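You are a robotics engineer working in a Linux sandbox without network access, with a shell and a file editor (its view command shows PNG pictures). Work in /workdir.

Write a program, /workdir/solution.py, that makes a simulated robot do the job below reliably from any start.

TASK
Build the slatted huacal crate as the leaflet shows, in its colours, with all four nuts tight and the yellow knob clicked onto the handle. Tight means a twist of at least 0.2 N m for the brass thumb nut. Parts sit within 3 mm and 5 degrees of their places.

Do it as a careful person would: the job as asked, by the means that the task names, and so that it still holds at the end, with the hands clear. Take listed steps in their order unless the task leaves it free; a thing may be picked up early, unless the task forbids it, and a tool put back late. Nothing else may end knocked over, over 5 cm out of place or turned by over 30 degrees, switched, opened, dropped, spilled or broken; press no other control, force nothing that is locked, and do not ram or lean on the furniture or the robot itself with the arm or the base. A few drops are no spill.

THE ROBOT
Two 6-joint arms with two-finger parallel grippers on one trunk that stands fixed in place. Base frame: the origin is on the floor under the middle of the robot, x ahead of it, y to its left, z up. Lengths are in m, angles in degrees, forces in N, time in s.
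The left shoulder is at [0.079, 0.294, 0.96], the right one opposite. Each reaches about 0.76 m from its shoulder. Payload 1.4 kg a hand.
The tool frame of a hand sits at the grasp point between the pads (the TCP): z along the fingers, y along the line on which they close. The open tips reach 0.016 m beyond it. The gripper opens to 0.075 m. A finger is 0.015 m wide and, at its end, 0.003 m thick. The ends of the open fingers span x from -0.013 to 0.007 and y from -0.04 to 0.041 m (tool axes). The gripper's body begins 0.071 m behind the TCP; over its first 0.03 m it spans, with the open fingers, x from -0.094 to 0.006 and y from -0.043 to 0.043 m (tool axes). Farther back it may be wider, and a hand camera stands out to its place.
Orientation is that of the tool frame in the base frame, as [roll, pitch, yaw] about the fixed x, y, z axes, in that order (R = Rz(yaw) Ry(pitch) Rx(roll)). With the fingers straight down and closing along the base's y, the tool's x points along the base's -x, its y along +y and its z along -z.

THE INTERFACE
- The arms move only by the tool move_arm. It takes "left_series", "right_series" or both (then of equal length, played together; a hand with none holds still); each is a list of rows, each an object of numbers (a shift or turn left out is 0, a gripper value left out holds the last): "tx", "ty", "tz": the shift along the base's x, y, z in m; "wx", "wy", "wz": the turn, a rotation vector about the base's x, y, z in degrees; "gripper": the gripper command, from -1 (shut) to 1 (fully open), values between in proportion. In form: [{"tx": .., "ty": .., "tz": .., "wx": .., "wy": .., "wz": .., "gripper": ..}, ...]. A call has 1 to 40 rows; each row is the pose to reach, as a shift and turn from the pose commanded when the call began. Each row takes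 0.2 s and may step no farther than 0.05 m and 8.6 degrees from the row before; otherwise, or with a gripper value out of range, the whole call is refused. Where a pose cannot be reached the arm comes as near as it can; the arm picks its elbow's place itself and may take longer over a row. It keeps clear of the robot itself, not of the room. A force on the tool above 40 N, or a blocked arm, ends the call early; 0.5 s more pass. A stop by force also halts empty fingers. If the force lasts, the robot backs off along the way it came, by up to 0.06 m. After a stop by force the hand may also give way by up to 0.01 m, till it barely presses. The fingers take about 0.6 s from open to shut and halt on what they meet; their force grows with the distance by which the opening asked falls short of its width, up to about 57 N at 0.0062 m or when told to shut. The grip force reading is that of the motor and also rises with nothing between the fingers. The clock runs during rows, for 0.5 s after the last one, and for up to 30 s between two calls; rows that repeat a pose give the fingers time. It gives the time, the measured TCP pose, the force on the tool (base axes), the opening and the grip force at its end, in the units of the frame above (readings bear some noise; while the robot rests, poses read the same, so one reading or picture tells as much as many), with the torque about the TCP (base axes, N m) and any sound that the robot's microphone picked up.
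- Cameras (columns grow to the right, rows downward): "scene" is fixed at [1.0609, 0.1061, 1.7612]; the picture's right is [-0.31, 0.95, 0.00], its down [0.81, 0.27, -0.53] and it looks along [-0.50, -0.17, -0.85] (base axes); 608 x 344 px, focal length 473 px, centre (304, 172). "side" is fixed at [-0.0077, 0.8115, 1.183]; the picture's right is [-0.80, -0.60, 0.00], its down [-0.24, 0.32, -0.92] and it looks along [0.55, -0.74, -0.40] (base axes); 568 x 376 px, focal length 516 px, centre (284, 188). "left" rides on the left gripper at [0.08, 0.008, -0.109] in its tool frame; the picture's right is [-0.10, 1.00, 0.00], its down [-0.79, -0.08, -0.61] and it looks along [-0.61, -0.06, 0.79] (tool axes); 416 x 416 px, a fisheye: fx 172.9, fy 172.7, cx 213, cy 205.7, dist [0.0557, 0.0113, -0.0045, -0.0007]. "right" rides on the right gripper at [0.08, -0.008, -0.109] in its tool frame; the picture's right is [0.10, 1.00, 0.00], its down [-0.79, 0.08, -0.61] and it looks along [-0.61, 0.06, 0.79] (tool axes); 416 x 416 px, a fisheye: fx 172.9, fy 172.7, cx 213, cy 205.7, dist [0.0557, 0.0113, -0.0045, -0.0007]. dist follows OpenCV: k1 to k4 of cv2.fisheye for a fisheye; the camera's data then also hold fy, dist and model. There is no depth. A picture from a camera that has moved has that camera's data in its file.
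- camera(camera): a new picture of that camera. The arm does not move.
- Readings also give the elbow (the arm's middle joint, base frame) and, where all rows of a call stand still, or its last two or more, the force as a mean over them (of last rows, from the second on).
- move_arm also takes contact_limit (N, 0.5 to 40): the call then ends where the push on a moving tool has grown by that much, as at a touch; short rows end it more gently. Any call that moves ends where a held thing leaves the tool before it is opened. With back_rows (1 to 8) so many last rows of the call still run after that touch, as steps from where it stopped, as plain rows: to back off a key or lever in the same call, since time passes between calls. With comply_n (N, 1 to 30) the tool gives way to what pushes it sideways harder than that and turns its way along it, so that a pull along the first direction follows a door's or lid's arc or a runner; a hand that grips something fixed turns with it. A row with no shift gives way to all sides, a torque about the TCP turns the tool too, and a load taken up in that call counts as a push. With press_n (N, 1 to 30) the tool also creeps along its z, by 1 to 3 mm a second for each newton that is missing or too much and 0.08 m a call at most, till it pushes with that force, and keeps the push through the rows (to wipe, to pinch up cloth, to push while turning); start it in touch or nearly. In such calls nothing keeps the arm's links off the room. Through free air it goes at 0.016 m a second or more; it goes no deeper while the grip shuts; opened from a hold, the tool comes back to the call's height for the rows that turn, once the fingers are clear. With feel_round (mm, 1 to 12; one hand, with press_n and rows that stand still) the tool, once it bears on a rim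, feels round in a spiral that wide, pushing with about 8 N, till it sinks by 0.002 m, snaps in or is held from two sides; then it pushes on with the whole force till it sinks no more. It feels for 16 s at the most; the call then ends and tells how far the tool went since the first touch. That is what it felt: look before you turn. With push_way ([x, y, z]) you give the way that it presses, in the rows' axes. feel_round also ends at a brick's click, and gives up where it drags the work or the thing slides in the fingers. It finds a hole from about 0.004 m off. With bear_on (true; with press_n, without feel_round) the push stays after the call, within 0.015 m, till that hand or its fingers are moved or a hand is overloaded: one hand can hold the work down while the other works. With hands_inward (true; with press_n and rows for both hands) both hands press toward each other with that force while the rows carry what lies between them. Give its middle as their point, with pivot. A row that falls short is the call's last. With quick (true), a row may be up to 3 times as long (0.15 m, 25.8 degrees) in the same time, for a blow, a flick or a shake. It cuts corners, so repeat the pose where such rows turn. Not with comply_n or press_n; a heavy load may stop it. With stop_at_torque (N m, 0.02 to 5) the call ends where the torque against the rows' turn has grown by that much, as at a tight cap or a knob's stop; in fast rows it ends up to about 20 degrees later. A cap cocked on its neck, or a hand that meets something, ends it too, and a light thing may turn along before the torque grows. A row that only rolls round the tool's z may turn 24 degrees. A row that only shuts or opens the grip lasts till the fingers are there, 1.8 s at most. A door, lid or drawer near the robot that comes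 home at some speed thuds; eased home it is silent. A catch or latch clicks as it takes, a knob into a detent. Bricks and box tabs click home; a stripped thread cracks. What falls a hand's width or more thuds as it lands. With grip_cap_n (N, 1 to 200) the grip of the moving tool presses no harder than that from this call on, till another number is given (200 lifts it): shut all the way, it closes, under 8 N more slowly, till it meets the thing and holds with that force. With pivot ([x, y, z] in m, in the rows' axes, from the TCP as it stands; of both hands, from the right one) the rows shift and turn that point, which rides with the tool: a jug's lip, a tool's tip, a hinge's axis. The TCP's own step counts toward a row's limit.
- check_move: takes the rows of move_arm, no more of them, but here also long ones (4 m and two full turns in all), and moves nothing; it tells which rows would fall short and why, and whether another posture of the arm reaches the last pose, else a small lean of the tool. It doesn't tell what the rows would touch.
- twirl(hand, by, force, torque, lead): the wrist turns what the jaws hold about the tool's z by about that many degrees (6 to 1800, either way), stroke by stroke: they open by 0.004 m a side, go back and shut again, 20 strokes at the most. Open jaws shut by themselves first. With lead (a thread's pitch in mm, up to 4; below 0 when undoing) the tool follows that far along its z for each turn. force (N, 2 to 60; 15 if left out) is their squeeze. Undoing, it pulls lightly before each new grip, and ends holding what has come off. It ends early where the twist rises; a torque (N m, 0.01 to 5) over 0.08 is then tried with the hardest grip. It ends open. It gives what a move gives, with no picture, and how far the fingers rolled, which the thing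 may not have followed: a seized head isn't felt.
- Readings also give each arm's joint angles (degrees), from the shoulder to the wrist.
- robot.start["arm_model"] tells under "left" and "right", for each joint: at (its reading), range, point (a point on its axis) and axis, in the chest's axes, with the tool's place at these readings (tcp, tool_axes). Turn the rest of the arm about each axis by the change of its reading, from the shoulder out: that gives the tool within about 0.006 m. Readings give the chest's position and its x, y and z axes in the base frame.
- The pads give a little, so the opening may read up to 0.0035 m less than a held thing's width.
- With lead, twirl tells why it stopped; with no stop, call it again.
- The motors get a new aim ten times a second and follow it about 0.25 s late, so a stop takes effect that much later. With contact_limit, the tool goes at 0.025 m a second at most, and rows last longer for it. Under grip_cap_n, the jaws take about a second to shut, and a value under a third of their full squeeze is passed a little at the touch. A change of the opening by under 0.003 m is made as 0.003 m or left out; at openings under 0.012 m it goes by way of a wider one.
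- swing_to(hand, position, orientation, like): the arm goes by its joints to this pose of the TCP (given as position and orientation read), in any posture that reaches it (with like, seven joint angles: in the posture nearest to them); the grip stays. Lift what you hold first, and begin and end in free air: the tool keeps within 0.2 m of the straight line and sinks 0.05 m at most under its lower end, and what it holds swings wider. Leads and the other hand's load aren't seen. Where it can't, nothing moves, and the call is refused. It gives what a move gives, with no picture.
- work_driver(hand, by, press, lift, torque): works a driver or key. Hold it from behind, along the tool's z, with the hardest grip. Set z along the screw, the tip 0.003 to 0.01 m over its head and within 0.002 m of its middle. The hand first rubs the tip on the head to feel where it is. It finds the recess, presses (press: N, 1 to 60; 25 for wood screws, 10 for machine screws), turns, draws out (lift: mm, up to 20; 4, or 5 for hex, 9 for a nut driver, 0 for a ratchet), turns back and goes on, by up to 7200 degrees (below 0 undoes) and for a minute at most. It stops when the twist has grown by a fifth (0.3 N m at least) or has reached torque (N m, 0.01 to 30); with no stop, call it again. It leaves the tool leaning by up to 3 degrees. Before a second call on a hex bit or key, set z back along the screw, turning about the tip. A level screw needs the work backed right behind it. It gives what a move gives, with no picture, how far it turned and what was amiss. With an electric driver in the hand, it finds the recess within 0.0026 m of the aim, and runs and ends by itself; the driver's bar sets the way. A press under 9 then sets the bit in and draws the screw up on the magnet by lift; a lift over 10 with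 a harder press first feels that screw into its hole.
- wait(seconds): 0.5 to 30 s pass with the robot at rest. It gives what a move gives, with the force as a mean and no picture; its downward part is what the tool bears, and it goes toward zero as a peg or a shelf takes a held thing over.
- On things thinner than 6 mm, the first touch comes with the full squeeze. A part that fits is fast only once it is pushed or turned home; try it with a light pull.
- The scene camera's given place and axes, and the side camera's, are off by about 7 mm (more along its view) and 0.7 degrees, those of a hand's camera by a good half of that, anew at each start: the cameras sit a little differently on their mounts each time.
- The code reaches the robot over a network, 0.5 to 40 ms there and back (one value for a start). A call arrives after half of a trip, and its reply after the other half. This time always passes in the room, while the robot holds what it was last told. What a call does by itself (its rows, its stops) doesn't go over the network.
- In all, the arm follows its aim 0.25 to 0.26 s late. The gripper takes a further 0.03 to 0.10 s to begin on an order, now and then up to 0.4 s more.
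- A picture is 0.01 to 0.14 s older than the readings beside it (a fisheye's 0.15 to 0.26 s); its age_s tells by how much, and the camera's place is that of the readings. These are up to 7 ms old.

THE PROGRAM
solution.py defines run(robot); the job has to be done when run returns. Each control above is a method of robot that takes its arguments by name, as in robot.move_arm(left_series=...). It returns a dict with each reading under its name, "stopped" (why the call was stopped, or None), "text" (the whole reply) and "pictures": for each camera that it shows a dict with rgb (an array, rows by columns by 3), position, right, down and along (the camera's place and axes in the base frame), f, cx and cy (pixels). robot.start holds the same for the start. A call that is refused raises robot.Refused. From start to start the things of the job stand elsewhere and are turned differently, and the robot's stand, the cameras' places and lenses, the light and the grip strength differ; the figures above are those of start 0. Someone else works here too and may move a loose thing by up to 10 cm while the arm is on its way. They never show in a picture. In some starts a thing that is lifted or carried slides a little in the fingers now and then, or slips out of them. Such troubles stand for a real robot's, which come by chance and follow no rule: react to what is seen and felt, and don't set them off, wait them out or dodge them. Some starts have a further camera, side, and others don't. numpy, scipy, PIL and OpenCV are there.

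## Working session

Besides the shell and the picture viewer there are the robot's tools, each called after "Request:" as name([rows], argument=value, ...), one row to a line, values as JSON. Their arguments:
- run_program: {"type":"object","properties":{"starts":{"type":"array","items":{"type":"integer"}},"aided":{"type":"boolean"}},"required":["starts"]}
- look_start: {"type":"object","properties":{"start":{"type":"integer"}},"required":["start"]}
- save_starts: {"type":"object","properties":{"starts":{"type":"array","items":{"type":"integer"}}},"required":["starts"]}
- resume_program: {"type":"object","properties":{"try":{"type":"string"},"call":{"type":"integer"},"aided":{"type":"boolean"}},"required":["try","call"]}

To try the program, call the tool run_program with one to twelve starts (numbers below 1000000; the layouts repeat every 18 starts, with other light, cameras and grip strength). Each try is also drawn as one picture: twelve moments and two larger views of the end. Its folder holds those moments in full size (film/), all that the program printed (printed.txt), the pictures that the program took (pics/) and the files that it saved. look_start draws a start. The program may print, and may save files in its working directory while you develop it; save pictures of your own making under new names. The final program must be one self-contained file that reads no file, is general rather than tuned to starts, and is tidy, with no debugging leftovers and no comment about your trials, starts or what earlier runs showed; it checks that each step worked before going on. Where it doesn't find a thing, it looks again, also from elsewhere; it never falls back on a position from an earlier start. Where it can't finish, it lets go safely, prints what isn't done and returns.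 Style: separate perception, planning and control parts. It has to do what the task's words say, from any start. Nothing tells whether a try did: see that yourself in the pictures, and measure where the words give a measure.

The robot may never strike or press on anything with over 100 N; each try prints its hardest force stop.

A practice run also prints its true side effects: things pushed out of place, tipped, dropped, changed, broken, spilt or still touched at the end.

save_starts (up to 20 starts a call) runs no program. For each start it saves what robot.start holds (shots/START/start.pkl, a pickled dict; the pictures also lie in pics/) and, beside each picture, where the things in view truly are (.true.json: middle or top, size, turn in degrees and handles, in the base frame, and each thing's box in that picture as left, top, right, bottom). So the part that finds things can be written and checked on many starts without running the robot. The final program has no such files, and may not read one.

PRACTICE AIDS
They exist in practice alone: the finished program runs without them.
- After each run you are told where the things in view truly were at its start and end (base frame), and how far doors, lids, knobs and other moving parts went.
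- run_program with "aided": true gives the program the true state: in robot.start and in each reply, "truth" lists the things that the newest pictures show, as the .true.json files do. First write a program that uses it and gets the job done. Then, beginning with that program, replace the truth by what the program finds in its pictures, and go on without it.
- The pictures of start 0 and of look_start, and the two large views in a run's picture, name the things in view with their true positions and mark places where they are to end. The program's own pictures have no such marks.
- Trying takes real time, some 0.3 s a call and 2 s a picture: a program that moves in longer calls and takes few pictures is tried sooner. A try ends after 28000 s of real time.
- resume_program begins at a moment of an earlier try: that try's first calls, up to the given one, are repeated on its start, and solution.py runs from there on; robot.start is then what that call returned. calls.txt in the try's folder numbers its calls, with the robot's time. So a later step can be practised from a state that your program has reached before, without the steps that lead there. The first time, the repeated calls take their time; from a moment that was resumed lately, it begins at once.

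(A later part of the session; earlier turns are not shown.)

```bash
cd /workdir; wc -l src/*.py exp/*.py tmp/*.py; nproc; free -g; ls runs | tail -20
```

```text
   102 src/a_geometry.py
    97 src/b_kinematics.py
   163 src/c_parts.py
   349 src/d_vision.py
   203 src/e_detect.py
   289 src/f_world.py
   432 src/g_plan.py
   150 src/h_control.py
   464 src/i_skills.py
   255 src/j_job.py
    19 exp/base.py
    31 exp/crude.py
    17 exp/e1.py
    17 exp/e10.py
    12 exp/e11.py
    18 exp/e12.py
    32 exp/e2.py
    43 exp/e3.py
     6 exp/e4.py
    11 exp/e5.py
     1 exp/e6.py
    31 exp/e7.py
    34 exp/e8.py
    23 exp/e9.py
    58 exp/run.py
    40 exp/simple.py
    30 tmp/ba0.py
    64 tmp/ba1.py
     9 tmp/calls.py
    56 tmp/dev.py
    29 tmp/err.py
    17 tmp/f1.py
    56 tmp/f2.py
    10 tmp/fake.py
    11 tmp/h1.py
    17 tmp/h2.py
    26 tmp/k.py
    23 tmp/k2.py
     8 tmp/k3.py
     8 tmp/keys.py
    19 tmp/lay.py
     7 tmp/lg.py
     6 tmp/mem.py
    55 tmp/mock.py
    17 tmp/mont.py
    10 tmp/n1.py
     8 tmp/n2.py
    24 tmp/n3.py
    13 tmp/n4.py
    12 tmp/pics.py
    12 tmp/r1.py
    19 tmp/r2.py
     4 tmp/r3.py
    10 tmp/rect.py
    14 tmp/s1.py
    33 tmp/t1.py
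    22 tmp/t10.py
    24 tmp/t2.py
    18 tmp/t3.py
    14 tmp/t4.py
    25 tmp/t5.py
    13 tmp/t6.py
    14 tmp/t7.py
    15 tmp/t8.py
    21 tmp/t9.py
    13 tmp/tab.py
    18 tmp/z2.py
    27 tmp/zoom.py
  3748 total
2
               total        used        free      shared  buff/cache   available
Mem:               3           0           3           0           0           3
Swap:              0           0           0
012_start9
013_start9
014_start9
015_start9
016_start9
017_start9
018_start9
019_start9
020_start9
021_start9
022_start9
023_start10
023_start12
023_start13
023_start16
023_start17
023_start2
023_start3
023_start5
023_start7
```

```bash
cd /workdir; cat src/a_geometry.py src/c_parts.py
```

```text
import contextlib
import functools
import itertools
import math

import cv2
import numpy as np
from numpy.linalg import inv, norm
from scipy.linalg import block_diag
from scipy.optimize import least_squares
from scipy.spatial.transform import Rotation

# --------------------------------------------------------------------------------------
# Geometry
# --------------------------------------------------------------------------------------

UP = np.array([0.0, 0.0, 1.0])


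def unit(v):
    v = np.asarray(v, float)
    return v / (norm(v, axis=-1, keepdims=True) + 1e-12)


def rot(vector):
    """Rotation matrix of a rotation vector (radians)."""
    return cv2.Rodrigues(np.asarray(vector, float).reshape(3, 1))[0]


def rotvec(matrix):
    R = matrix[:3, :3]
    axis = np.array([R[2, 1] - R[1, 2], R[0, 2] - R[2, 0], R[1, 0] - R[0, 1]]) / 2
    sine, cosine = math.sqrt(axis @ axis), (R.trace() - 1) / 2
    return axis * math.atan2(sine, cosine) / (sine + 1e-15) if cosine > -0.9 else Rotation.from_matrix(R).as_rotvec()


def rot_x(a):
    return rot([a, 0.0, 0.0])


def rot_y(a):
    return rot([0.0, a, 0.0])


def rot_z(a):
    return rot([0.0, 0.0, a])


def pose(position=(0.0, 0.0, 0.0), rotation=None):
    T = np.eye(4)
    T[:3, 3] = position
    if rotation is not None:
        T[:3, :3] = rotation
    return T


def apply(T, points):
    return np.asarray(points, float) @ T[:3, :3].T + T[:3, 3]


def shifted(T, shift):
    return pose(T[:3, 3] + shift, T[:3, :3])


def difference(A, B):
    """Shift and rotation vector, in the parent's axes, that take pose A to pose B."""
    return np.r_[B[:3, 3] - A[:3, 3], rotvec(B[:3, :3] @ A[:3, :3].T)]


def displaced(T, step):
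    return pose(T[:3, 3] + step[:3], rot(step[3:]) @ T[:3, :3])


def line(A, B, distance, angle):
    """Evenly spaced poses after A up to B, no step longer than the distance or the angle."""
    step = difference(A, B)
    n = max(1, math.ceil(max(norm(step[:3]) / distance, norm(step[3:]) / angle)))
    return np.array([displaced(A, step * k / n) for k in range(1, n + 1)])


def yaw_of(T):
    return math.atan2(T[1, 0], T[0, 0])


def wrap(angle, period=2 * math.pi):
    return (angle + period / 2) % period - period / 2


def placed(states, points):
    """Where points of a thing lie in each of its states (x, y, yaw)."""
    z = (points[:, 0] + 1j * points[:, 1]) * np.exp(1j * states[..., 2:]) + states[..., :1] + 1j * states[..., 1:2]
    return np.stack([z.real, z.imag], -1)


def hand_rotation(heading, lean=0.0, bank=0.0):
    """Fingers down, camera behind; they lean forward along the heading and bank to its left."""
    return rot_z(heading) @ rot_x(bank) @ rot_y(-lean) @ np.diag([-1.0, 1.0, -1.0])


def hand_pose(position, heading, lean=0.0):
    """The same with a position, and the angles in degrees."""
    return pose(position, hand_rotation(math.radians(heading), math.radians(lean)))

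# --------------------------------------------------------------------------------------
# The parts of the kit
# --------------------------------------------------------------------------------------

COLOUR = {'table': (105, 138, 130), 'wood': (213, 188, 129), 'red': (198, 73, 71), 'white': (246, 254, 242),
          'green': (88, 170, 92), 'blue': (55, 92, 154), 'steel': (120, 125, 115), 'thread': (190, 195, 195),
          'brass': (140, 118, 38), 'yellow': (210, 190, 45), 'rod': (144, 103, 69)}

TABLE_Z = 0.74
SLAT_W, SLAT_H = 0.022, 0.014
POST_X, POST_Y, POST_R, POST_TOP, THREAD = 0.095, 0.062, 0.004, 0.126, 0.013
HOLE_R, SLAT_END = 0.0047, 0.013
DECK_TOP, DECK_H, DECK_RIM, PLANK_GAP = 0.015, 0.008, 0.011, 0.002
LUG_W, LUG_T, LUG_TOP, EYE_Z, EYE_R = 0.034, 0.014, 0.066, 0.05, 0.0068
NUT_R, NUT_H, NUT_HEAD, NUT_COLLAR_R, NUT_BORE = 0.013, 0.013, 0.008, 0.007, 0.004
PITCH, NUT_TRAVEL = 0.00125, 0.007
KNOB_R, KNOB_H, KNOB_CAP_R, KNOB_CAP_H = 0.0118, 0.0145, 0.009, 0.003
ROD_R, ROD_L, HEAD_R, HEAD_L, ROD_Z = 0.006, 0.232, 0.012, 0.016, 0.0173
REST_L, REST_W, REST_H, REST_BLOCK, REST_TOP = 0.156, 0.04, 0.004, 0.016, 0.018

KIT = {'floor': 1, 'short': 6, 'red': 2, 'white': 2, 'green': 2, 'blue': 2, 'nut': 4, 'rod': 1, 'knob': 1, 'rest': 1}
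LAYERS = ('short', 'red', 'short', 'white', 'short', 'green', 'blue')
ROUND = ('nut', 'knob')
EDGE, HOLE, GROOVE = 0, 1, 2


class Shape:
    """Solids that hide things, and the points on their edges that a camera can follow."""

    def __init__(self):
        self.boxes, self.cylinders, self.holes, self._edges = [], [], [], []

    def line(self, a, b, faces, kind=EDGE, spacing=0.005):
        a, b = np.asarray(a, float), np.asarray(b, float)
        n = max(1, round(float(norm(b - a)) / spacing))
        for t in (np.arange(n) + 0.5) / n:
            self._edges.append([*(a + t * (b - a)), *unit(b - a), *faces[0], *faces[1], kind])

    def circle(self, centre, axis, radius, kind, count):
        axis = np.asarray(axis, float)
        u = np.roll(np.abs(axis), 1)
        v = np.cross(axis, u)
        for a in (np.arange(count) + 0.5) * 2 * math.pi / count:
            out = u * math.cos(a) + v * math.sin(a)
            self._edges.append([*(centre + radius * out), *np.cross(out, axis), *axis,
                                *(axis if kind == HOLE else out), kind])

    def box(self, centre, size, colour, edges=True):
        centre, half, e = np.asarray(centre, float), np.asarray(size) / 2, np.eye(3)
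        self.boxes.append((centre, half, COLOUR[colour]))
        for i, j, k in ((0, 1, 2), (1, 2, 0), (2, 0, 1)) if edges else ():
            for sj, sk in ((1, 1), (1, -1), (-1, 1), (-1, -1)):
                middle = centre + sj * half[j] * e[j] + sk * half[k] * e[k]
                self.line(middle - half[i] * e[i], middle + half[i] * e[i], (sj * e[j], sk * e[k]))

    def cylinder(self, centre, axis, radius, length, colour, rims=(1, -1), spacing=0.005):
        centre, axis = np.asarray(centre, float), np.asarray(axis, float)
        self.cylinders.append((centre, axis, radius, length / 2, COLOUR[colour], max(2, round(length / spacing))))
        for end in rims:
            self.circle(centre + end * axis * length / 2, end * axis, radius, EDGE, 12 if radius < 0.007 else 24)

    def hole(self, centre, axis, radius):
        self.holes.append((np.asarray(centre, float), np.asarray(axis, float), radius))
        self.circle(np.asarray(centre, float), axis, radius, HOLE, 16)

    def done(self):
        self.edges = np.array(self._edges)
        self.radius = norm(self.edges[:, :3], axis=1).max()
        return self

    def joined(self, other, T):
        """This shape and another one that is set square to it."""
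        s, R = Shape(), np.rint(T[:3, :3])
        s.boxes = self.boxes + [(apply(T, c), np.abs(R) @ half, paint) for c, half, paint in other.boxes]
        s.cylinders = self.cylinders + [(apply(T, c), R @ axis, *more) for c, axis, *more in other.cylinders]
        s.holes = self.holes + [(apply(T, c), R @ axis, radius) for c, axis, radius in other.holes]
        s._edges = self._edges + [[*apply(T, e[:3]), *(e[3:12].reshape(3, 3) @ R.T).ravel(), e[12]] for e in other.edges]
        return s.done()


def slat_shape(half_span, colour, lug=False):
    s = Shape()
    s.box((0, 0, SLAT_H / 2), (2 * (half_span + SLAT_END), SLAT_W, SLAT_H), colour)
    for end in (1, -1):
        s.hole((end * half_span, 0, SLAT_H), UP, HOLE_R)
    if lug:
        s.box((0, 0, (SLAT_H + LUG_TOP) / 2), (LUG_W, LUG_T, LUG_TOP - SLAT_H), colour)
        for face in (1, -1):
            s.hole((0, face * LUG_T / 2, EYE_Z), (0, face, 0), EYE_R)
    return s.done()


def floor_shape():
    s = Shape()
    length, width = 2 * (POST_X + DECK_RIM), 2 * (POST_Y + DECK_RIM)
    s.box((0, 0, DECK_TOP - DECK_H / 2), (length, width, DECK_H), 'wood')
    for k in (-1.5, -0.5, 0.5, 1.5):
        y = k * (width + PLANK_GAP) / 5
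        s.line((-length / 2, y, DECK_TOP), (length / 2, y, DECK_TOP), (UP, UP), GROOVE, 0.008)
    shaft = POST_TOP - THREAD - DECK_TOP
    for x in (POST_X, -POST_X):
        for y in (POST_Y, -POST_Y):
            s.cylinder((x, y, DECK_TOP + shaft / 2), UP, POST_R, shaft, 'steel', ())
            s.cylinder((x, y, POST_TOP - THREAD / 2), UP, POST_R, THREAD, 'thread', (), 0.003)
    return s.done()


def nut_shape():
    s = Shape()
    s.cylinder((0, 0, NUT_H - NUT_HEAD / 2), UP, NUT_R, NUT_HEAD, 'brass')
    s.cylinder((0, 0, (NUT_H - NUT_HEAD) / 2), UP, NUT_COLLAR_R, NUT_H - NUT_HEAD, 'brass', ())
    s.hole((0, 0, NUT_H), UP, NUT_BORE)
    return s.done()


def knob_shape():
    s = Shape()
    s.cylinder((0, 0, KNOB_H / 2), UP, KNOB_R, KNOB_H, 'yellow')
    s.cylinder((0, 0, KNOB_H + KNOB_CAP_H / 2), UP, KNOB_CAP_R, KNOB_CAP_H, 'yellow', ())
    return s.done()


def rod_shape():
    """Along x, the tip ahead."""
    s = Shape()
    s.cylinder((HEAD_L / 2, 0, ROD_Z), (1, 0, 0), ROD_R, ROD_L - HEAD_L, 'rod', (1,))
    s.cylinder(((HEAD_L - ROD_L) / 2, 0, ROD_Z), (1, 0, 0), HEAD_R, HEAD_L, 'rod', spacing=0.003)
    return s.done()


def rest_shape():
    s = Shape()
    s.box((0, 0, REST_H / 2), (REST_L, REST_W, REST_H), 'wood')
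    cheek = REST_W / 2 - ROD_R - 0.001
    for x in (1, -1):
        for y in (1, -1):
            s.box((x * (REST_L - REST_BLOCK) / 2, y * (REST_W - cheek) / 2, (REST_H + REST_TOP) / 2),
                  (REST_BLOCK, cheek, REST_TOP - REST_H), 'wood')
    return s.done()


def kit_shapes():
    shapes = {colour: slat_shape(POST_X, colour) for colour in ('red', 'white', 'green')}
    shapes.update(short=slat_shape(POST_Y, 'wood'), blue=slat_shape(POST_Y, 'blue', True), floor=floor_shape(),
                  nut=nut_shape(), knob=knob_shape(), rod=rod_shape(), rest=rest_shape())
    return shapes


SHAPES = kit_shapes()


def leads(kind):
    """The points of a part that go ahead when it is fitted, and axes whose z points back along its way."""
    if kind == 'rod':
        return np.array([(ROD_L / 2, 0, ROD_Z)]), rot_y(-math.pi / 2)
    return np.array([centre * (1, 1, 0) for centre, axis, _ in SHAPES[kind].holes if axis[2]] or [np.zeros(3)]), np.eye(3)


def lead_offsets(body, goal):
    """How far a part's leading points are from where they'd be at a pose: two ways across its way, and back along it."""
    points, axes = leads(body.kind)
    return (apply(inv(goal) @ body.pose, points) - points) @ axes
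```

```bash
cd /workdir; cat src/h_control.py
```

```text
# --------------------------------------------------------------------------------------
# Control: one arm
# --------------------------------------------------------------------------------------

FULL_OPENING = 0.075


def ran_through(reading):
    return not reading['stopped'] and 'as far as the arm can' not in reading['text']


def heard(reading, sound):
    return sound in str(reading.get('heard', ''))


def move_together(hands, aims):
    """Take both hands' commands evenly to new poses in the same time."""
    steps = [difference(hand.aim, aim) for hand, aim in zip(hands, aims)]
    count = min(30, max(len(line(hand.aim, aim, 0.008, 0.03)) for hand, aim in zip(hands, aims)))
    series = {}
    for hand, step in zip(hands, steps):
        series.update(hand.rows([displaced(hand.aim, step * min(1, k / count)) for k in range(1, count + 3)]))
    reading = hands[0].robot.move_arm(**series)
    for hand, aim in zip(hands, aims):
        hand.take_reading(reading, aim if ran_through(reading) else None)
    return reading


class Hand:
    """Moves the true tool along poses, making up for the soft joints, and keeps track of what it holds."""

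    def __init__(self, robot, side):
        self.robot, self.side, self.model = robot, side, ArmModel(side)
        self.reading = robot.start
        self.aim = self._read_pose()
        self.lag = np.zeros(6)
        self.mount = camera_mount(View(robot.start['pictures'][side]), self.aim, self.opening)
        self.load, self.grasp = [], None

    def _read_pose(self):
        turn = Rotation.from_euler('xyz', self.reading[self.side + '_orientation'], degrees=True)
        return pose(self.reading[self.side + '_position'], turn.as_matrix())

    @property
    def joints(self):
        return self.model.chain.inverse(self._read_pose())

    @property
    def tool(self):
        return self.model.tool(self.joints)

    @property
    def opening(self):
        return self.reading[self.side + '_grip_width']

    @property
    def force(self):
        return np.array(self.reading[self.side + '_force'])

    @property
    def torque(self):
        return np.array(self.reading[self.side + '_torque'])

    def view(self):
        view = View(self.robot.camera(camera=self.side)['pictures'][self.side])
        view.pose = self.tool @ self.mount
        hide_gripper(view, self.tool, self.opening)
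        return view

    def take_reading(self, reading, aim=None):
        """Without an aim, the call has ended somewhere on its way and the arm rests there."""
        self.reading = reading
        self.aim = displaced(self._read_pose(), self.lag) if aim is None else aim
        self.carry(self.load)

    def carry(self, load):
        """The bodies that go with the tool, each with its pose in the tool's frame; the gripped one first."""
        self.load = load
        for body, hold in load:
            body.pose = self.tool @ hold

    @property
    def hold(self):
        return self.load[0][1]

    def correct(self, change=None):
        """Add what a picture says about the tool's pose here, or forget all that on leaving for elsewhere."""
        self.model.drift = np.eye(4) if change is None else change @ self.model.drift
        self.carry(self.load)

    def rows(self, aims, opening=None):
        rows = []
        for aim in aims:
            step = difference(self.aim, aim)
            rows.append(dict(zip(('tx', 'ty', 'tz', 'wx', 'wy', 'wz'), np.r_[step[:3], np.degrees(step[3:])].tolist())))
            if opening is not None:
                rows[-1]['gripper'] = float(np.clip(2 * opening / FULL_OPENING - 1, -1, 1))
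        return {self.side + '_series': rows}

    def _send(self, aims, opening=None, **options):
        reading = self.robot.move_arm(**self.rows(aims, opening), **options)
        self.take_reading(reading, aims[-1] if ran_through(reading) else None)
        return not reading['stopped'] and norm(difference(self.aim, aims[-1]) * np.repeat([1, 0.1], 3)) < 0.01

    def _nominal(self, T):
        q = self.model.joints(T)
        if np.isnan(q).any():
            raise Setback('a pose is out of reach')
        return self.model.chain.forward(q)

    def follow(self, poses, touching=False, **options):
        """One row for each pose. What a free move ends short by is added to the next ones."""
        aims = [self.aim]
        for T in poses:
            aims += list(line(aims[-1], displaced(self._nominal(T), self.lag), 0.048, math.radians(25 if 'quick' in options else 8.4)))
        for first in range(1, len(aims), 20):
            if not self._send(aims[first:first + 20], **options):
                return False
        if not touching:
            self.lag += 0.7 * difference(self._read_pose(), self._nominal(poses[-1]))
        return True

    def must_follow(self, poses, **options):
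        if not self.follow(poses, **options):
            raise Setback(f'the {self.side} arm was stopped: {self.reading["stopped"] or "out of reach"}')

    def move(self, T, pace=0.02, **options):
        self.must_follow([*line(self.tool, T, pace, 5 * pace), T], **options)

    def settle(self, T, tolerance=0.001, tries=4):
        for _ in range(tries):
            error = difference(self.tool, T)
            if norm(error[:3]) < tolerance and norm(error[3:]) < 8 * tolerance:
                return
            self.must_follow([T, T])

    def approach(self, T, tolerance=0.0007):
        """Bring the load to a pose always from the same side: the first joint has play that its reading doesn't show."""
        aside = 0.005 * self.model.sign * rot_z(self.model.bearing(T[:3, 3]))[:, 1]
        for _ in range(2):
            self.must_follow([shifted(T, k * aside) for k in (1, 1, 0.5, 0.2, 0, 0)])
            if norm(lead_offsets(self.load[0][0], T @ self.hold)[:, :2], axis=1).max() < tolerance:
                return

    def grip(self, opening, force=200):
        self._send([self.aim], opening, grip_cap_n=force)
        if opening == 0:
            self._send([self.aim] * 2)
```

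```bash
cd /workdir; cat src/i_skills.py
```

```text
# --------------------------------------------------------------------------------------
# Control: handling parts
# --------------------------------------------------------------------------------------

PARK = ((0.26, 0.44, 0.97), 25, 8)
SURVEY = (((0.33, 0.45, 0.95), 75, 10), ((0.52, 0.50, 0.93), 15, 35), ((0.55, 0.27, 0.93), 10, 35),
          ((0.48, 0.08, 0.95), -25, 28), ((0.32, 0.08, 0.95), -85, 10), ((0.36, 0.28, 0.93), -50, 5), PARK)
SECOND_SURVEY = (((0.44, 0.40, 0.88), 40, 15), ((0.46, 0.22, 0.95), -10, 15), ((0.30, 0.30, 0.90), 0, 0), ((0.42, 0.56, 0.90), 60, 25))
SEARCH = [radius * rot_z(math.radians(angle))[:2, 0] for radius, angles in
          ((0.0, (0,)), (0.0013, (0, 180, 120, 300, 240, 60)), (0.0026, (0, 180, 45, 225, 135, 315))) for angle in angles]


def mirrored(hand, position, heading, lean):
    """A pose that is given for the left hand, for either hand."""
    sign = hand.model.sign
    return hand_pose(np.array(position) * (1, sign, 1), heading * sign, lean)


def has_moved(before, body):
    step = difference(before, body.pose)
    return norm(step[:3]) > 0.012 or norm(step[3:]) > 0.12


class Worker:
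    """Single moves with the hands, each guided and checked by the hand's camera."""

    def __init__(self, hands, scene):
        self.hands, self.scene = hands, scene
        self.away = []

    def other(self, hand):
        return next(h for h in self.hands if h is not hand)

    def room(self, hand):
        return Room(self.scene, [body for body, _ in hand.load])

    def travel(self, hand, goal, opening=None, beside=None):
        """The other hand gets out of the way first, unless the two are to work beside each other."""
        for other in [h for h in self.away if h not in (hand, beside)]:
            self.park(other)
        self.away = [h for h in self.hands if h in (hand, beside)]
        self.go(hand, goal, opening)

    def go(self, hand, goal, opening=None):
        if norm(goal[:3, 3] - hand.tool[:3, 3]) > 0.08:
            hand.correct()
        corners = [hand.tool] + plan_route(hand, self.room(hand), goal, max(hand.opening, opening or 0))
        poses = []
        for A, B in zip(corners, corners[1:]):
            if np.abs(A - B).max() > 1e-6:
                poses += [*hand.model.swing(A, B, 0.03 if hand.load else 0.04), B]
        hand.must_follow(poses or [goal], opening=opening)

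    def park(self, hand):
        self.go(hand, mirrored(hand, *PARK))
        self.away = [h for h in self.away if h is not hand]

    def watch(self, hand, body):
        """Look, and give up the step if the body isn't where it was planned for."""
        before = body.pose.copy()
        view = self.scene.look(hand, body)
        if body not in self.scene.bodies or has_moved(before, body):
            raise Setback(f'the {body.kind} part is not where it was')
        return view

    def close_in(self, hand, body, grasp, opening, hover=HOVER, beside=None):
        """Bring the fingers to a tool pose that is given in the body's frame."""
        self.travel(hand, backed(body.pose @ grasp, hover), opening, beside)
        self.watch(hand, body)
        hand.move(backed(body.pose @ grasp, 0.02))
        hand.settle(backed(body.pose @ grasp, 0.02), 0.002, 1)
        self.watch(hand, body)
        hand.settle(backed(body.pose @ grasp, 0.018), 0.0012, 3)
        hand.move(backed(body.pose @ grasp, 0.002), 0.007)
        hand.settle(body.pose @ grasp, 0.0012, 2)

    def withdraw(self, hand, distance=HOVER):
        for T in (backed(hand.tool, share * distance) for share in (1, 0.7, 0.4)):
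            if hand.model.margin(T) > JOINT_MARGIN / 2:
                return hand.move(T, 0.015)

    def pick(self, hand, body, grasp):
        T, width = GRASPS[body.kind].poses[grasp], GRASPS[body.kind].widths[grasp]
        load = [body] + [b for b in self.scene.of_kind('rod') if body.kind == 'rest' and lies_on(b, body)]
        wide = Room(self.scene, load).fits_hand(np.array([backed(body.pose @ T, d) for d in (0, 0.015, 0.03)]), width + PLAY_WIDE).all()
        log('pick', hand.side, body.kind, body.position.round(3), 'grasp', apply(T, PAD)[0].round(3), np.degrees(np.arccos(-T[2, 2])).round(), wide, 't', hand.reading['time_s'])  # dev
        self.close_in(hand, body, T, width + (PLAY_WIDE if wide else PLAY_NARROW))
        log('    at', (own_step(body.pose @ T, hand.tool)[:3] * 1e3).round(1))  # dev
        hand.grip(0)
        log('    width', hand.opening, width)  # dev
        if not -0.006 < hand.opening - width < 0.003:
            hand.grip(width + PLAY_WIDE)
            self.withdraw(hand)
            self.scene.look(hand, body)
            raise Setback(f'the grasp on the {body.kind} part failed')
        hold = pose(apply(inv(hand.tool), body.position) * (1, 0, 1), (round_hold(T) if body.kind in ROUND else inv(T))[:3, :3])
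        hand.carry([(b, hold @ inv(body.pose) @ b.pose) for b in load])
        hand.grasp = grasp
        hand.move(shifted(hand.tool, 0.016 * UP), 0.006)
        self.withdraw(hand, 0.03)

    def let_go(self, hand, play=PLAY_NARROW):
        hand.carry([])
        hand.grip(hand.opening + play + 0.002)

    def put(self, hand, goal):
        body = hand.load[0][0]
        log('put', hand.side, body.kind, goal[:3, 3].round(3), np.degrees(yaw_of(goal)).round())  # dev
        self.travel(hand, backed(goal @ inv(hand.hold), HOVER))
        self.scene.look(hand)
        T = goal @ inv(hand.hold)
        hand.move(shifted(T, 0.012 * UP), 0.012)
        hand.settle(shifted(T, 0.006 * UP), 0.002, 2)
        hand.move(shifted(T, -0.002 * UP), 0.003, touching=True)
        self.let_go(hand)
        for carried in [body] + [b for b in self.scene.loose if b is not body and lies_on(b, body)]:
            carried.pose = pose(np.r_[carried.position[:2], goal[2, 3]], rot_z(yaw_of(carried.pose)))
        self.withdraw(hand)
        self.watch(hand, body)

    def pull_floor(self, hand, T, shift, outcome):
        crate = self.scene.crate
        log('pull', hand.side, T[:3, 3].round(3), shift, 'from', state_of(crate.pose), 'to', outcome, 't', hand.reading['time_s'])  # dev
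        self.close_in(hand, crate, inv(crate.pose) @ T, 0.032)
        hand.grip(0, 15)
        if hand.opening > 0.002:
            hand.move(shifted(hand.tool, shift), 0.012)
            crate.pose = pose_of(outcome)
        hand.grip(0.032)
        self.withdraw(hand, 0.06)
        self.scene.look(hand, crate)
        log('    now', state_of(crate.pose))  # dev

    def drag(self, hand, body, T, shift, outcome):
        """Pull a slat over the table with the shut fingertips pressed into one of its holes."""
        log('drag', hand.side, body.kind, T[:3, 3].round(3), shift, 'from', state_of(body.pose), 'to', outcome, 't', hand.reading['time_s'])  # dev
        self.close_in(hand, body, inv(body.pose) @ T, 0.0)
        pressed = shifted(hand.tool, -0.012 * UP)
        hand.must_follow([*line(hand.tool, pressed, 0.004, 1), *line(pressed, shifted(pressed, shift), 0.01, 1)], touching=True)
        body.pose = pose_of(outcome)
        hand.move(shifted(hand.tool, HOVER * UP), 0.015)
        self.scene.look(hand, body)
        log('    now', state_of(body.pose))  # dev

    # ---- slats onto the posts ----

    def fitted(self, body, place):
        self.scene.loose.remove(body)
        self.scene.crate.add(body.kind, place)
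        for hand in self.hands:
            hand.carry([])

    def offsets(self, body, place):
        return lead_offsets(body, self.scene.crate.pose @ place)

    def tool_for(self, hand, place, gap, aside=(0, 0)):
        """The tool's pose that holds its load this far short of a place on the crate. A rod is swung aside, not shifted."""
        kind = hand.load[0][0].kind
        shift = leads(kind)[1] @ (*aside, gap)
        if kind == 'rod':
            head = np.array([-ROD_L / 2, 0, ROD_Z])
            change = pose(head + shift * (1, 0, 0), rot(np.cross((1, 0, 0), shift) / ROD_L)) @ pose(-head)
        else:
            change = pose(shift)
        return self.scene.crate.pose @ place @ change @ inv(hand.hold)

    def line_up(self, hand, place, lift):
        """Bring the load's holes over their posts at this height."""
        for _ in range(5):
            offsets = self.offsets(hand.load[0][0], place) - lift * UP
            log('    over', (offsets * 1e3).round(1).ravel())  # dev
            if norm(offsets[:, :2], axis=1).max() < 0.0008 and np.abs(offsets[:, 2]).max() < 0.004:
                return
            T = self.tool_for(hand, place, lift + 0.004 * (norm(offsets, axis=1).max() > 0.01))
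            hand.approach(T)
            self.watch(hand, self.scene.crate)

    def pass_rim(self, hand, place, rim, wobbles):
        """Lower the load past the posts' ends or shoulders, wobbling it by each of these sizes till it goes."""
        for wobble in wobbles:
            T = self.tool_for(hand, place, rim)
            way = wobbling(T, wobble) if wobble else line(hand.tool, T, 0.002, 1)
            hand.must_follow([*way, *[shifted(T, -depth * UP) for depth in (0.005, 0.009, 0.013, 0.013)]], touching=True)
            heights = self.offsets(hand.load[0][0], place)[:, 2] - rim
            log('    down', wobble * 1e3, (heights * 1e3).round(1), np.round(hand.reading[hand.side + '_force']))  # dev
            if heights.max() < -0.006:
                return
            hand.move(shifted(hand.tool, (0.006 - heights.min()) * UP), 0.006)
            self.watch(hand, self.scene.crate)
            self.line_up(hand, place, rim + 0.004)
        raise Setback('a slat would not go on the posts')

    def thread(self, hand, place):
        """Set the held slat on two posts and lead it down to its place."""
        crate, body = self.scene.crate, hand.load[0][0]
        top = POST_TOP - place[2, 3]
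        log('thread', hand.side, body.kind, place[:3, 3], 't', hand.reading['time_s'])  # dev
        self.travel(hand, self.tool_for(hand, place, top + 0.022))
        self.watch(hand, crate)
        self.line_up(hand, place, top + 0.004)
        self.pass_rim(hand, place, top, (0, 0, 0.005, 0, 0.005, 0.006))
        self.pass_rim(hand, place, top - THREAD, (0.004, 0.005, 0.004, 0.005, 0.006))
        drop, _ = lowest_release(hand.model, self.room(hand), crate.pose @ place, inv(hand.hold), hand.opening + 0.002)
        hand.follow([*line(hand.tool, self.tool_for(hand, place, drop - 0.002), 0.008, 1)], touching=True, contact_limit=15)
        log('    led', drop, (self.offsets(body, place) * 1e3).round(1).ravel())  # dev
        if self.offsets(body, place)[:, 2].max() > drop + 0.007:
            hand.must_follow([*wobbling(self.tool_for(hand, place, drop), 0.003), self.tool_for(hand, place, drop - 0.003)], touching=True)
            log('    again', drop, (self.offsets(body, place) * 1e3).round(1).ravel())  # dev
        if self.offsets(body, place)[:, 2].max() > drop + 0.007:
            raise Setback('a slat sticks on the posts')
        self.fitted(body, place)
        self.let_go(hand)
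        hand.move(shifted(hand.tool, (top + 0.012 - drop) * UP), 0.02)
        self.scene.look(hand, crate)

    # ---- nuts ----

    def peck(self, hand, place, rim, aside, depth=0.008):
        """Push the load lightly against a rim, and tell how far short of it the load seems to stop."""
        body = hand.load[0][0]
        gap, T = self.offsets(body, place)[0, 2], self.tool_for(hand, place, rim + 0.005, aside)
        back = unit(T[:3, 3] - self.tool_for(hand, place, rim, aside)[:3, 3])
        hand.must_follow([shifted(hand.tool, (rim + 0.006 - gap) * back)], touching=True)
        hand.approach(T)
        hand.move(shifted(T, -(0.005 + depth) * back), 0.002, touching=True)
        log('    peck', (np.array(aside) * 1e3).round(1), ((self.offsets(body, place)[0] - rim * UP) * 1e3).round(1), hand.force)  # dev
        return self.offsets(body, place)[0, 2] - rim

    def find_post(self, hand, place):
        """A first touch beside the bore tells how low the nut hangs; then try here and there till it sinks."""
        crate, body = self.scene.crate, hand.load[0][0]
        for _ in range(3):
            self.watch(hand, crate)
            self.line_up(hand, place, THREAD + 0.006)
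            height = self.peck(hand, place, THREAD, (0, 0.005))
            sight = body.position + NUT_H / 2 * UP - (hand.tool @ hand.mount)[:3, 3]
            hand.carry([(body, inv(hand.tool) @ shifted(body.pose, -np.clip(height, -0.005, 0.007) * sight / sight[2]))])
            hand.move(shifted(hand.tool, 0.008 * UP), 0.004)
            hand.approach(self.tool_for(hand, place, THREAD + 0.006))
            self.watch(hand, crate)
            if any(self.peck(hand, place, THREAD, aside) < -0.0027 for aside in SEARCH):
                return
            hand.move(shifted(hand.tool, 0.012 * UP), 0.004)
        raise Setback('a nut would not go on its post')

    def start_nut(self, hand, seat):
        """Set the held nut on a post and give it a first turn."""
        body = hand.load[0][0]
        places = plan_stroke(hand.model, self.scene.crate, seat, inv(hand.hold))[3:]
        log('nut', hand.side, seat[:3, 3], len(places), 't', hand.reading['time_s'])  # dev
        self.travel(hand, self.tool_for(hand, places[0], THREAD + 0.018))
        self.find_post(hand, places[0])
        hand.must_follow([self.tool_for(hand, place, THREAD - 0.01) for place in places[::2]], touching=True)
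        log('    turned', (self.offsets(body, seat)[0] * 1e3).round(1), hand.force, hand.torque)  # dev
        hand.move(shifted(hand.tool, 0.001 * UP), touching=True)
        self.fitted(body, shifted(seat, NUT_TRAVEL * UP))
        self.let_go(hand)
        hand.move(shifted(hand.tool, 0.018 * UP), 0.01)

    def stroke(self, hand, seat, places, pace, force, torque):
        """Take the nut anew and turn it through these places; the angle turned, and whether the torque stopped it."""
        crate = self.scene.crate
        self.watch(hand, crate)
        hand.settle(crate.pose @ places[0] @ NUT_GRIP, 0.0012, 2)
        hand.grip(0, force)
        if abs(hand.opening - 2 * NUT_R) > 0.004:
            if hand.opening < 2 * NUT_COLLAR_R:
                crate.take_off(seat, 0.01)
            raise Setback('a nut is not where it should be')
        start, way = hand.tool, [shifted(crate.pose @ place @ NUT_GRIP, -0.001 * UP) for place in places]
        free = hand.follow([T for A, B in zip(way, way[1:]) for T in line(A, B, 1, pace)], touching=True, stop_at_torque=torque)
        turned = (yaw_of(start) - yaw_of(hand.tool) + 0.3) % (2 * math.pi) - 0.3
        log('    stroke', round(math.degrees(turned)), 'w', hand.opening, hand.force, hand.torque, (hand.reading['stopped'] or '')[:60], (state_of(crate.pose) * (1e3, 1e3, 57.3)).round(1), hand.reading['time_s'], hand.reading.get('heard', ''))  # dev
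        stiff = 'torque' in (hand.reading['stopped'] or '') or hand.torque[2] > torque + 0.03
        self.let_go(hand)
        return turned, stiff

    def turn_back(self, hand, places):
        """With the fingers open round the nut, go back to the first of its places."""
        way = self.scene.crate.pose @ places @ NUT_GRIP
        now = np.argmin([norm(rotvec(inv(hand.tool) @ T)) for T in way])
        hand.must_follow([*way[now::-5], way[0], way[0]], quick=True)

    def reach_nut(self, hand, place, beside=None):
        crate = self.scene.crate
        self.close_in(hand, crate, place @ NUT_GRIP, 2 * NUT_R + PLAY_NARROW + 0.002, 0.03, beside)

    def run_down(self, hand, seat):
        """Turn a nut down its thread till it bears."""
        crate, lift = self.scene.crate, NUT_TRAVEL
        log('run down', hand.side, seat[:3, 3])  # dev
        self.reach_nut(hand, shifted(plan_stroke(hand.model, crate, seat, NUT_GRIP)[0], lift * UP))
        for _ in range(24):
            places = pose(lift * UP) @ plan_stroke(hand.model, crate, seat, NUT_GRIP)
            self.turn_back(hand, places)
            turned, stiff = self.stroke(hand, seat, places[::2], 0.15, 20, 0.12)
            lift = max(0.0, lift - PITCH * turned / (2 * math.pi))
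            if stiff:
                break
        self.withdraw(hand, 0.025)
        log('    lift', lift)  # dev
        crate.take_off(seat, 0.01)
        crate.add('nut', seat)

    def tighten(self, hand, seat, helper, torque=0.36):
        """Tighten a nut that bears, while the other hand holds the crate."""
        places = plan_stroke(hand.model, self.scene.crate, seat, NUT_GRIP)
        places = places[len(places) // 2 - 6:][:13]
        log('tighten', hand.side, seat[:3, 3])  # dev
        self.reach_nut(hand, places[0], helper)
        for _ in range(3):
            _, stiff = self.stroke(hand, seat, places, 0.03, 200, torque)
            if stiff:
                break
            self.turn_back(hand, places)
        self.withdraw(hand, 0.03)
        return stiff

    def hold_crate(self, hand, beside=None):
        """Take the nearer lug and bear down on it a little."""
        self.close_in(hand, self.scene.crate, plan_lug_grasp(hand, self.scene), LUG_W + PLAY_WIDE, beside=beside)
        hand.grip(0)
        log('hold', hand.side, hand.opening)  # dev
        hand.move(shifted(hand.tool, -0.008 * UP), 0.004, touching=True)

    def release_crate(self, hand):
        hand.move(shifted(hand.tool, 0.001 * UP), 0.004, touching=True)
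        self.let_go(hand, PLAY_WIDE)
        self.withdraw(hand)

    # ---- the handle ----

    def pass_eye(self, hand, place, rim, depth=0.005):
        """Try the load here and there till it goes past a rim; the pictures tell, for the crate may give way instead."""
        body = hand.load[0][0]
        self.line_up(hand, place, rim + 0.006)
        for aside in SEARCH * 2:
            self.peck(hand, place, rim, 1.3 * aside, 0.012)
            self.watch(hand, self.scene.crate)
            log('      seen', ((self.offsets(body, place)[0] - rim * UP) * 1e3).round(1))  # dev
            if self.offsets(body, place)[0, 2] < rim - depth:
                return
        raise Setback(f'the {body.kind} would not go in')

    def insert_rod(self, hand, seat):
        crate, body = self.scene.crate, hand.load[0][0]
        log('rod', hand.side, 't', hand.reading['time_s'])  # dev
        self.travel(hand, self.tool_for(hand, seat, ROD_L - HEAD_L + 0.025))
        self.hold_crate(self.other(hand), hand)
        self.watch(hand, crate)
        self.pass_eye(hand, seat, ROD_L - HEAD_L)
        for gap in (0.15, 0.09, SPIGOT + LUG_T + 0.012):
            hand.move(self.tool_for(hand, seat, gap), 0.01, touching=True)
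            self.watch(hand, crate)
            log('      at', (self.offsets(body, seat)[0] * 1e3).round(1), hand.force)  # dev
        self.pass_eye(hand, seat, SPIGOT + LUG_T)
        hand.move(self.tool_for(hand, seat, -0.004), 0.004, touching=True)
        self.watch(hand, crate)
        log('      home', (self.offsets(body, seat)[0] * 1e3).round(1), hand.force)  # dev
        if self.offsets(body, seat)[0, 2] > 0.004:
            raise Setback('the rod sticks in the eyes')
        self.fitted(body, seat)
        self.let_go(hand)
        self.release_crate(self.other(hand))
        self.withdraw(hand)

    def click_on(self, hand, rod_seat):
        """Push the held knob on the rod's tip while the other hand pushes against it at the rod's head."""
        crate, body, seat, helper = self.scene.crate, hand.load[0][0], rod_seat @ KNOB_SEAT, self.other(hand)
        log('knob', hand.side, 't', hand.reading['time_s'])  # dev
        self.travel(hand, self.tool_for(hand, seat, SPIGOT + 0.025))
        self.close_in(helper, crate, rod_seat @ GRASPS['rod'].poses[-1], 2 * HEAD_R + PLAY_WIDE, beside=hand)
        helper.grip(0)
        log('    head', helper.opening)  # dev
        if abs(helper.opening - 2 * HEAD_R) > 0.005:
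            raise Setback("the rod's head is not where it should be")
        along = (crate.pose @ rod_seat)[:3, 0]
        helper.move(shifted(helper.tool, 0.005 * along), 0.003, touching=True)
        self.watch(hand, crate)
        self.pass_eye(hand, seat, SPIGOT, 0.003)
        if not press_together(hand, helper, along):
            raise Setback('the knob did not click')
        self.fitted(body, seat)
        for step in (self.let_go, self.withdraw):
            step(hand)
            step(helper)

    def move_crate(self, hand, grasp, goal):
        """Slide the finished crate over the table by its handle."""
        crate = self.scene.crate
        log('crate', hand.side, state_of(goal))  # dev
        self.close_in(hand, crate, grasp, 2 * ROD_R + PLAY_WIDE)
        hand.grip(0)
        if abs(hand.opening - 2 * ROD_R) > 0.005:
            raise Setback('the grasp on the handle failed')
        hand.must_follow([shifted(T, 0.003 * UP) for T in line(hand.tool, goal @ grasp, 0.012, 0.05)], touching=True)
        hand.move(shifted(hand.tool, -0.002 * UP), touching=True)
        crate.pose = pose_of(state_of(hand.tool @ inv(grasp)))
        self.let_go(hand, PLAY_WIDE)
        self.withdraw(hand)
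        self.scene.look(hand, crate)

    # ---- after a setback ----

    def back_off(self, hand):
        """Get a hand and its load out of whatever they were at."""
        if hand.load and hand.opening < 0.006:
            log('  lost', hand.load[0][0].kind)  # dev
            self.scene.loose = [b for b in self.scene.loose if b not in dict(hand.load)]
            hand.carry([])
        if hand.load:
            body, room = hand.load[0][0], self.room(hand)
            ways = [shifted(hand.tool, d * body.pose[:3, :3] @ leads(body.kind)[1][:, 2]) for d in np.arange(0.01, 0.26, 0.01)]
            free = [T for T in ways if room.clear(T @ hand.hold, outline_points(body.shape), 1)]
            if free:
                hand.move(free[0], 0.006, touching=True)
        elif hand in self.away:
            if hand.reading[hand.side + '_grip_force'] > 5:
                self.let_go(hand)
            self.withdraw(hand)

    def look_round(self, wanted):
        """Look over the table from one place after another till a part of this kind turns up."""
        for spec, hand in itertools.product(SURVEY + SECOND_SURVEY, self.hands):
            if wanted in self.scene.missing() and not hand.load:
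                with contextlib.suppress(Setback):
                    self.go(hand, mirrored(hand, *spec))
                    self.scene.look(hand)


def press_together(hand, helper, along):
    """Push the hands toward each other, harder and harder, while both stay where they are; True at a snap."""
    pair, ways = (hand, helper), (-along, along)
    starts, aims = [h.tool for h in pair], [h.aim for h in pair]
    pushes, snapped = [np.zeros(6), np.zeros(6)], False
    for _ in range(12):
        errors = [difference(h.tool, T) for h, T in zip(pair, starts)]
        closed = (errors[0] - errors[1])[:3] @ along
        errors[0][:3] -= closed * along
        for push, error, way in zip(pushes, errors, ways):
            push += 0.8 * error + np.r_[0.007 * way, 0, 0, 0]
        reading = move_together(pair, [displaced(T, push) for T, push in zip(aims, pushes)])
        log('    press %.1f' % (closed * 1e3), hand.force, helper.force, reading['stopped'], reading.get('heard'))  # dev
        snapped = heard(reading, 'snap') or heard(reading, 'click')
        if snapped or not ran_through(reading) or norm(hand.force) > 35:
            break
    move_together(pair, aims)
    log('    eased %.1f' % (1e3 * (difference(hand.tool, starts[0]) - difference(helper.tool, starts[1]))[:3] @ along), hand.force, helper.force)  # dev
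    return snapped


def wobbling(T, size):
    """Poses that sink through a pose while they cross over it to and fro and twist a little."""
    return [displaced(T, np.r_[size * math.sin(k * math.pi / 3) * rot_z(0.19 * k)[:, 0] + (0.003 - 0.00022 * k) * UP,
                               0, 0, 4.4 * size * math.sin(0.72 * k)]) for k in range(1, 37)]


def lies_on(rod, rest):
    if (rod.kind, rest.kind) != ('rod', 'rest'):
        return False
    offset = apply(inv(rest.pose), rod.position)
    return abs(offset[0]) < 0.05 and abs(offset[1]) < 0.008
```

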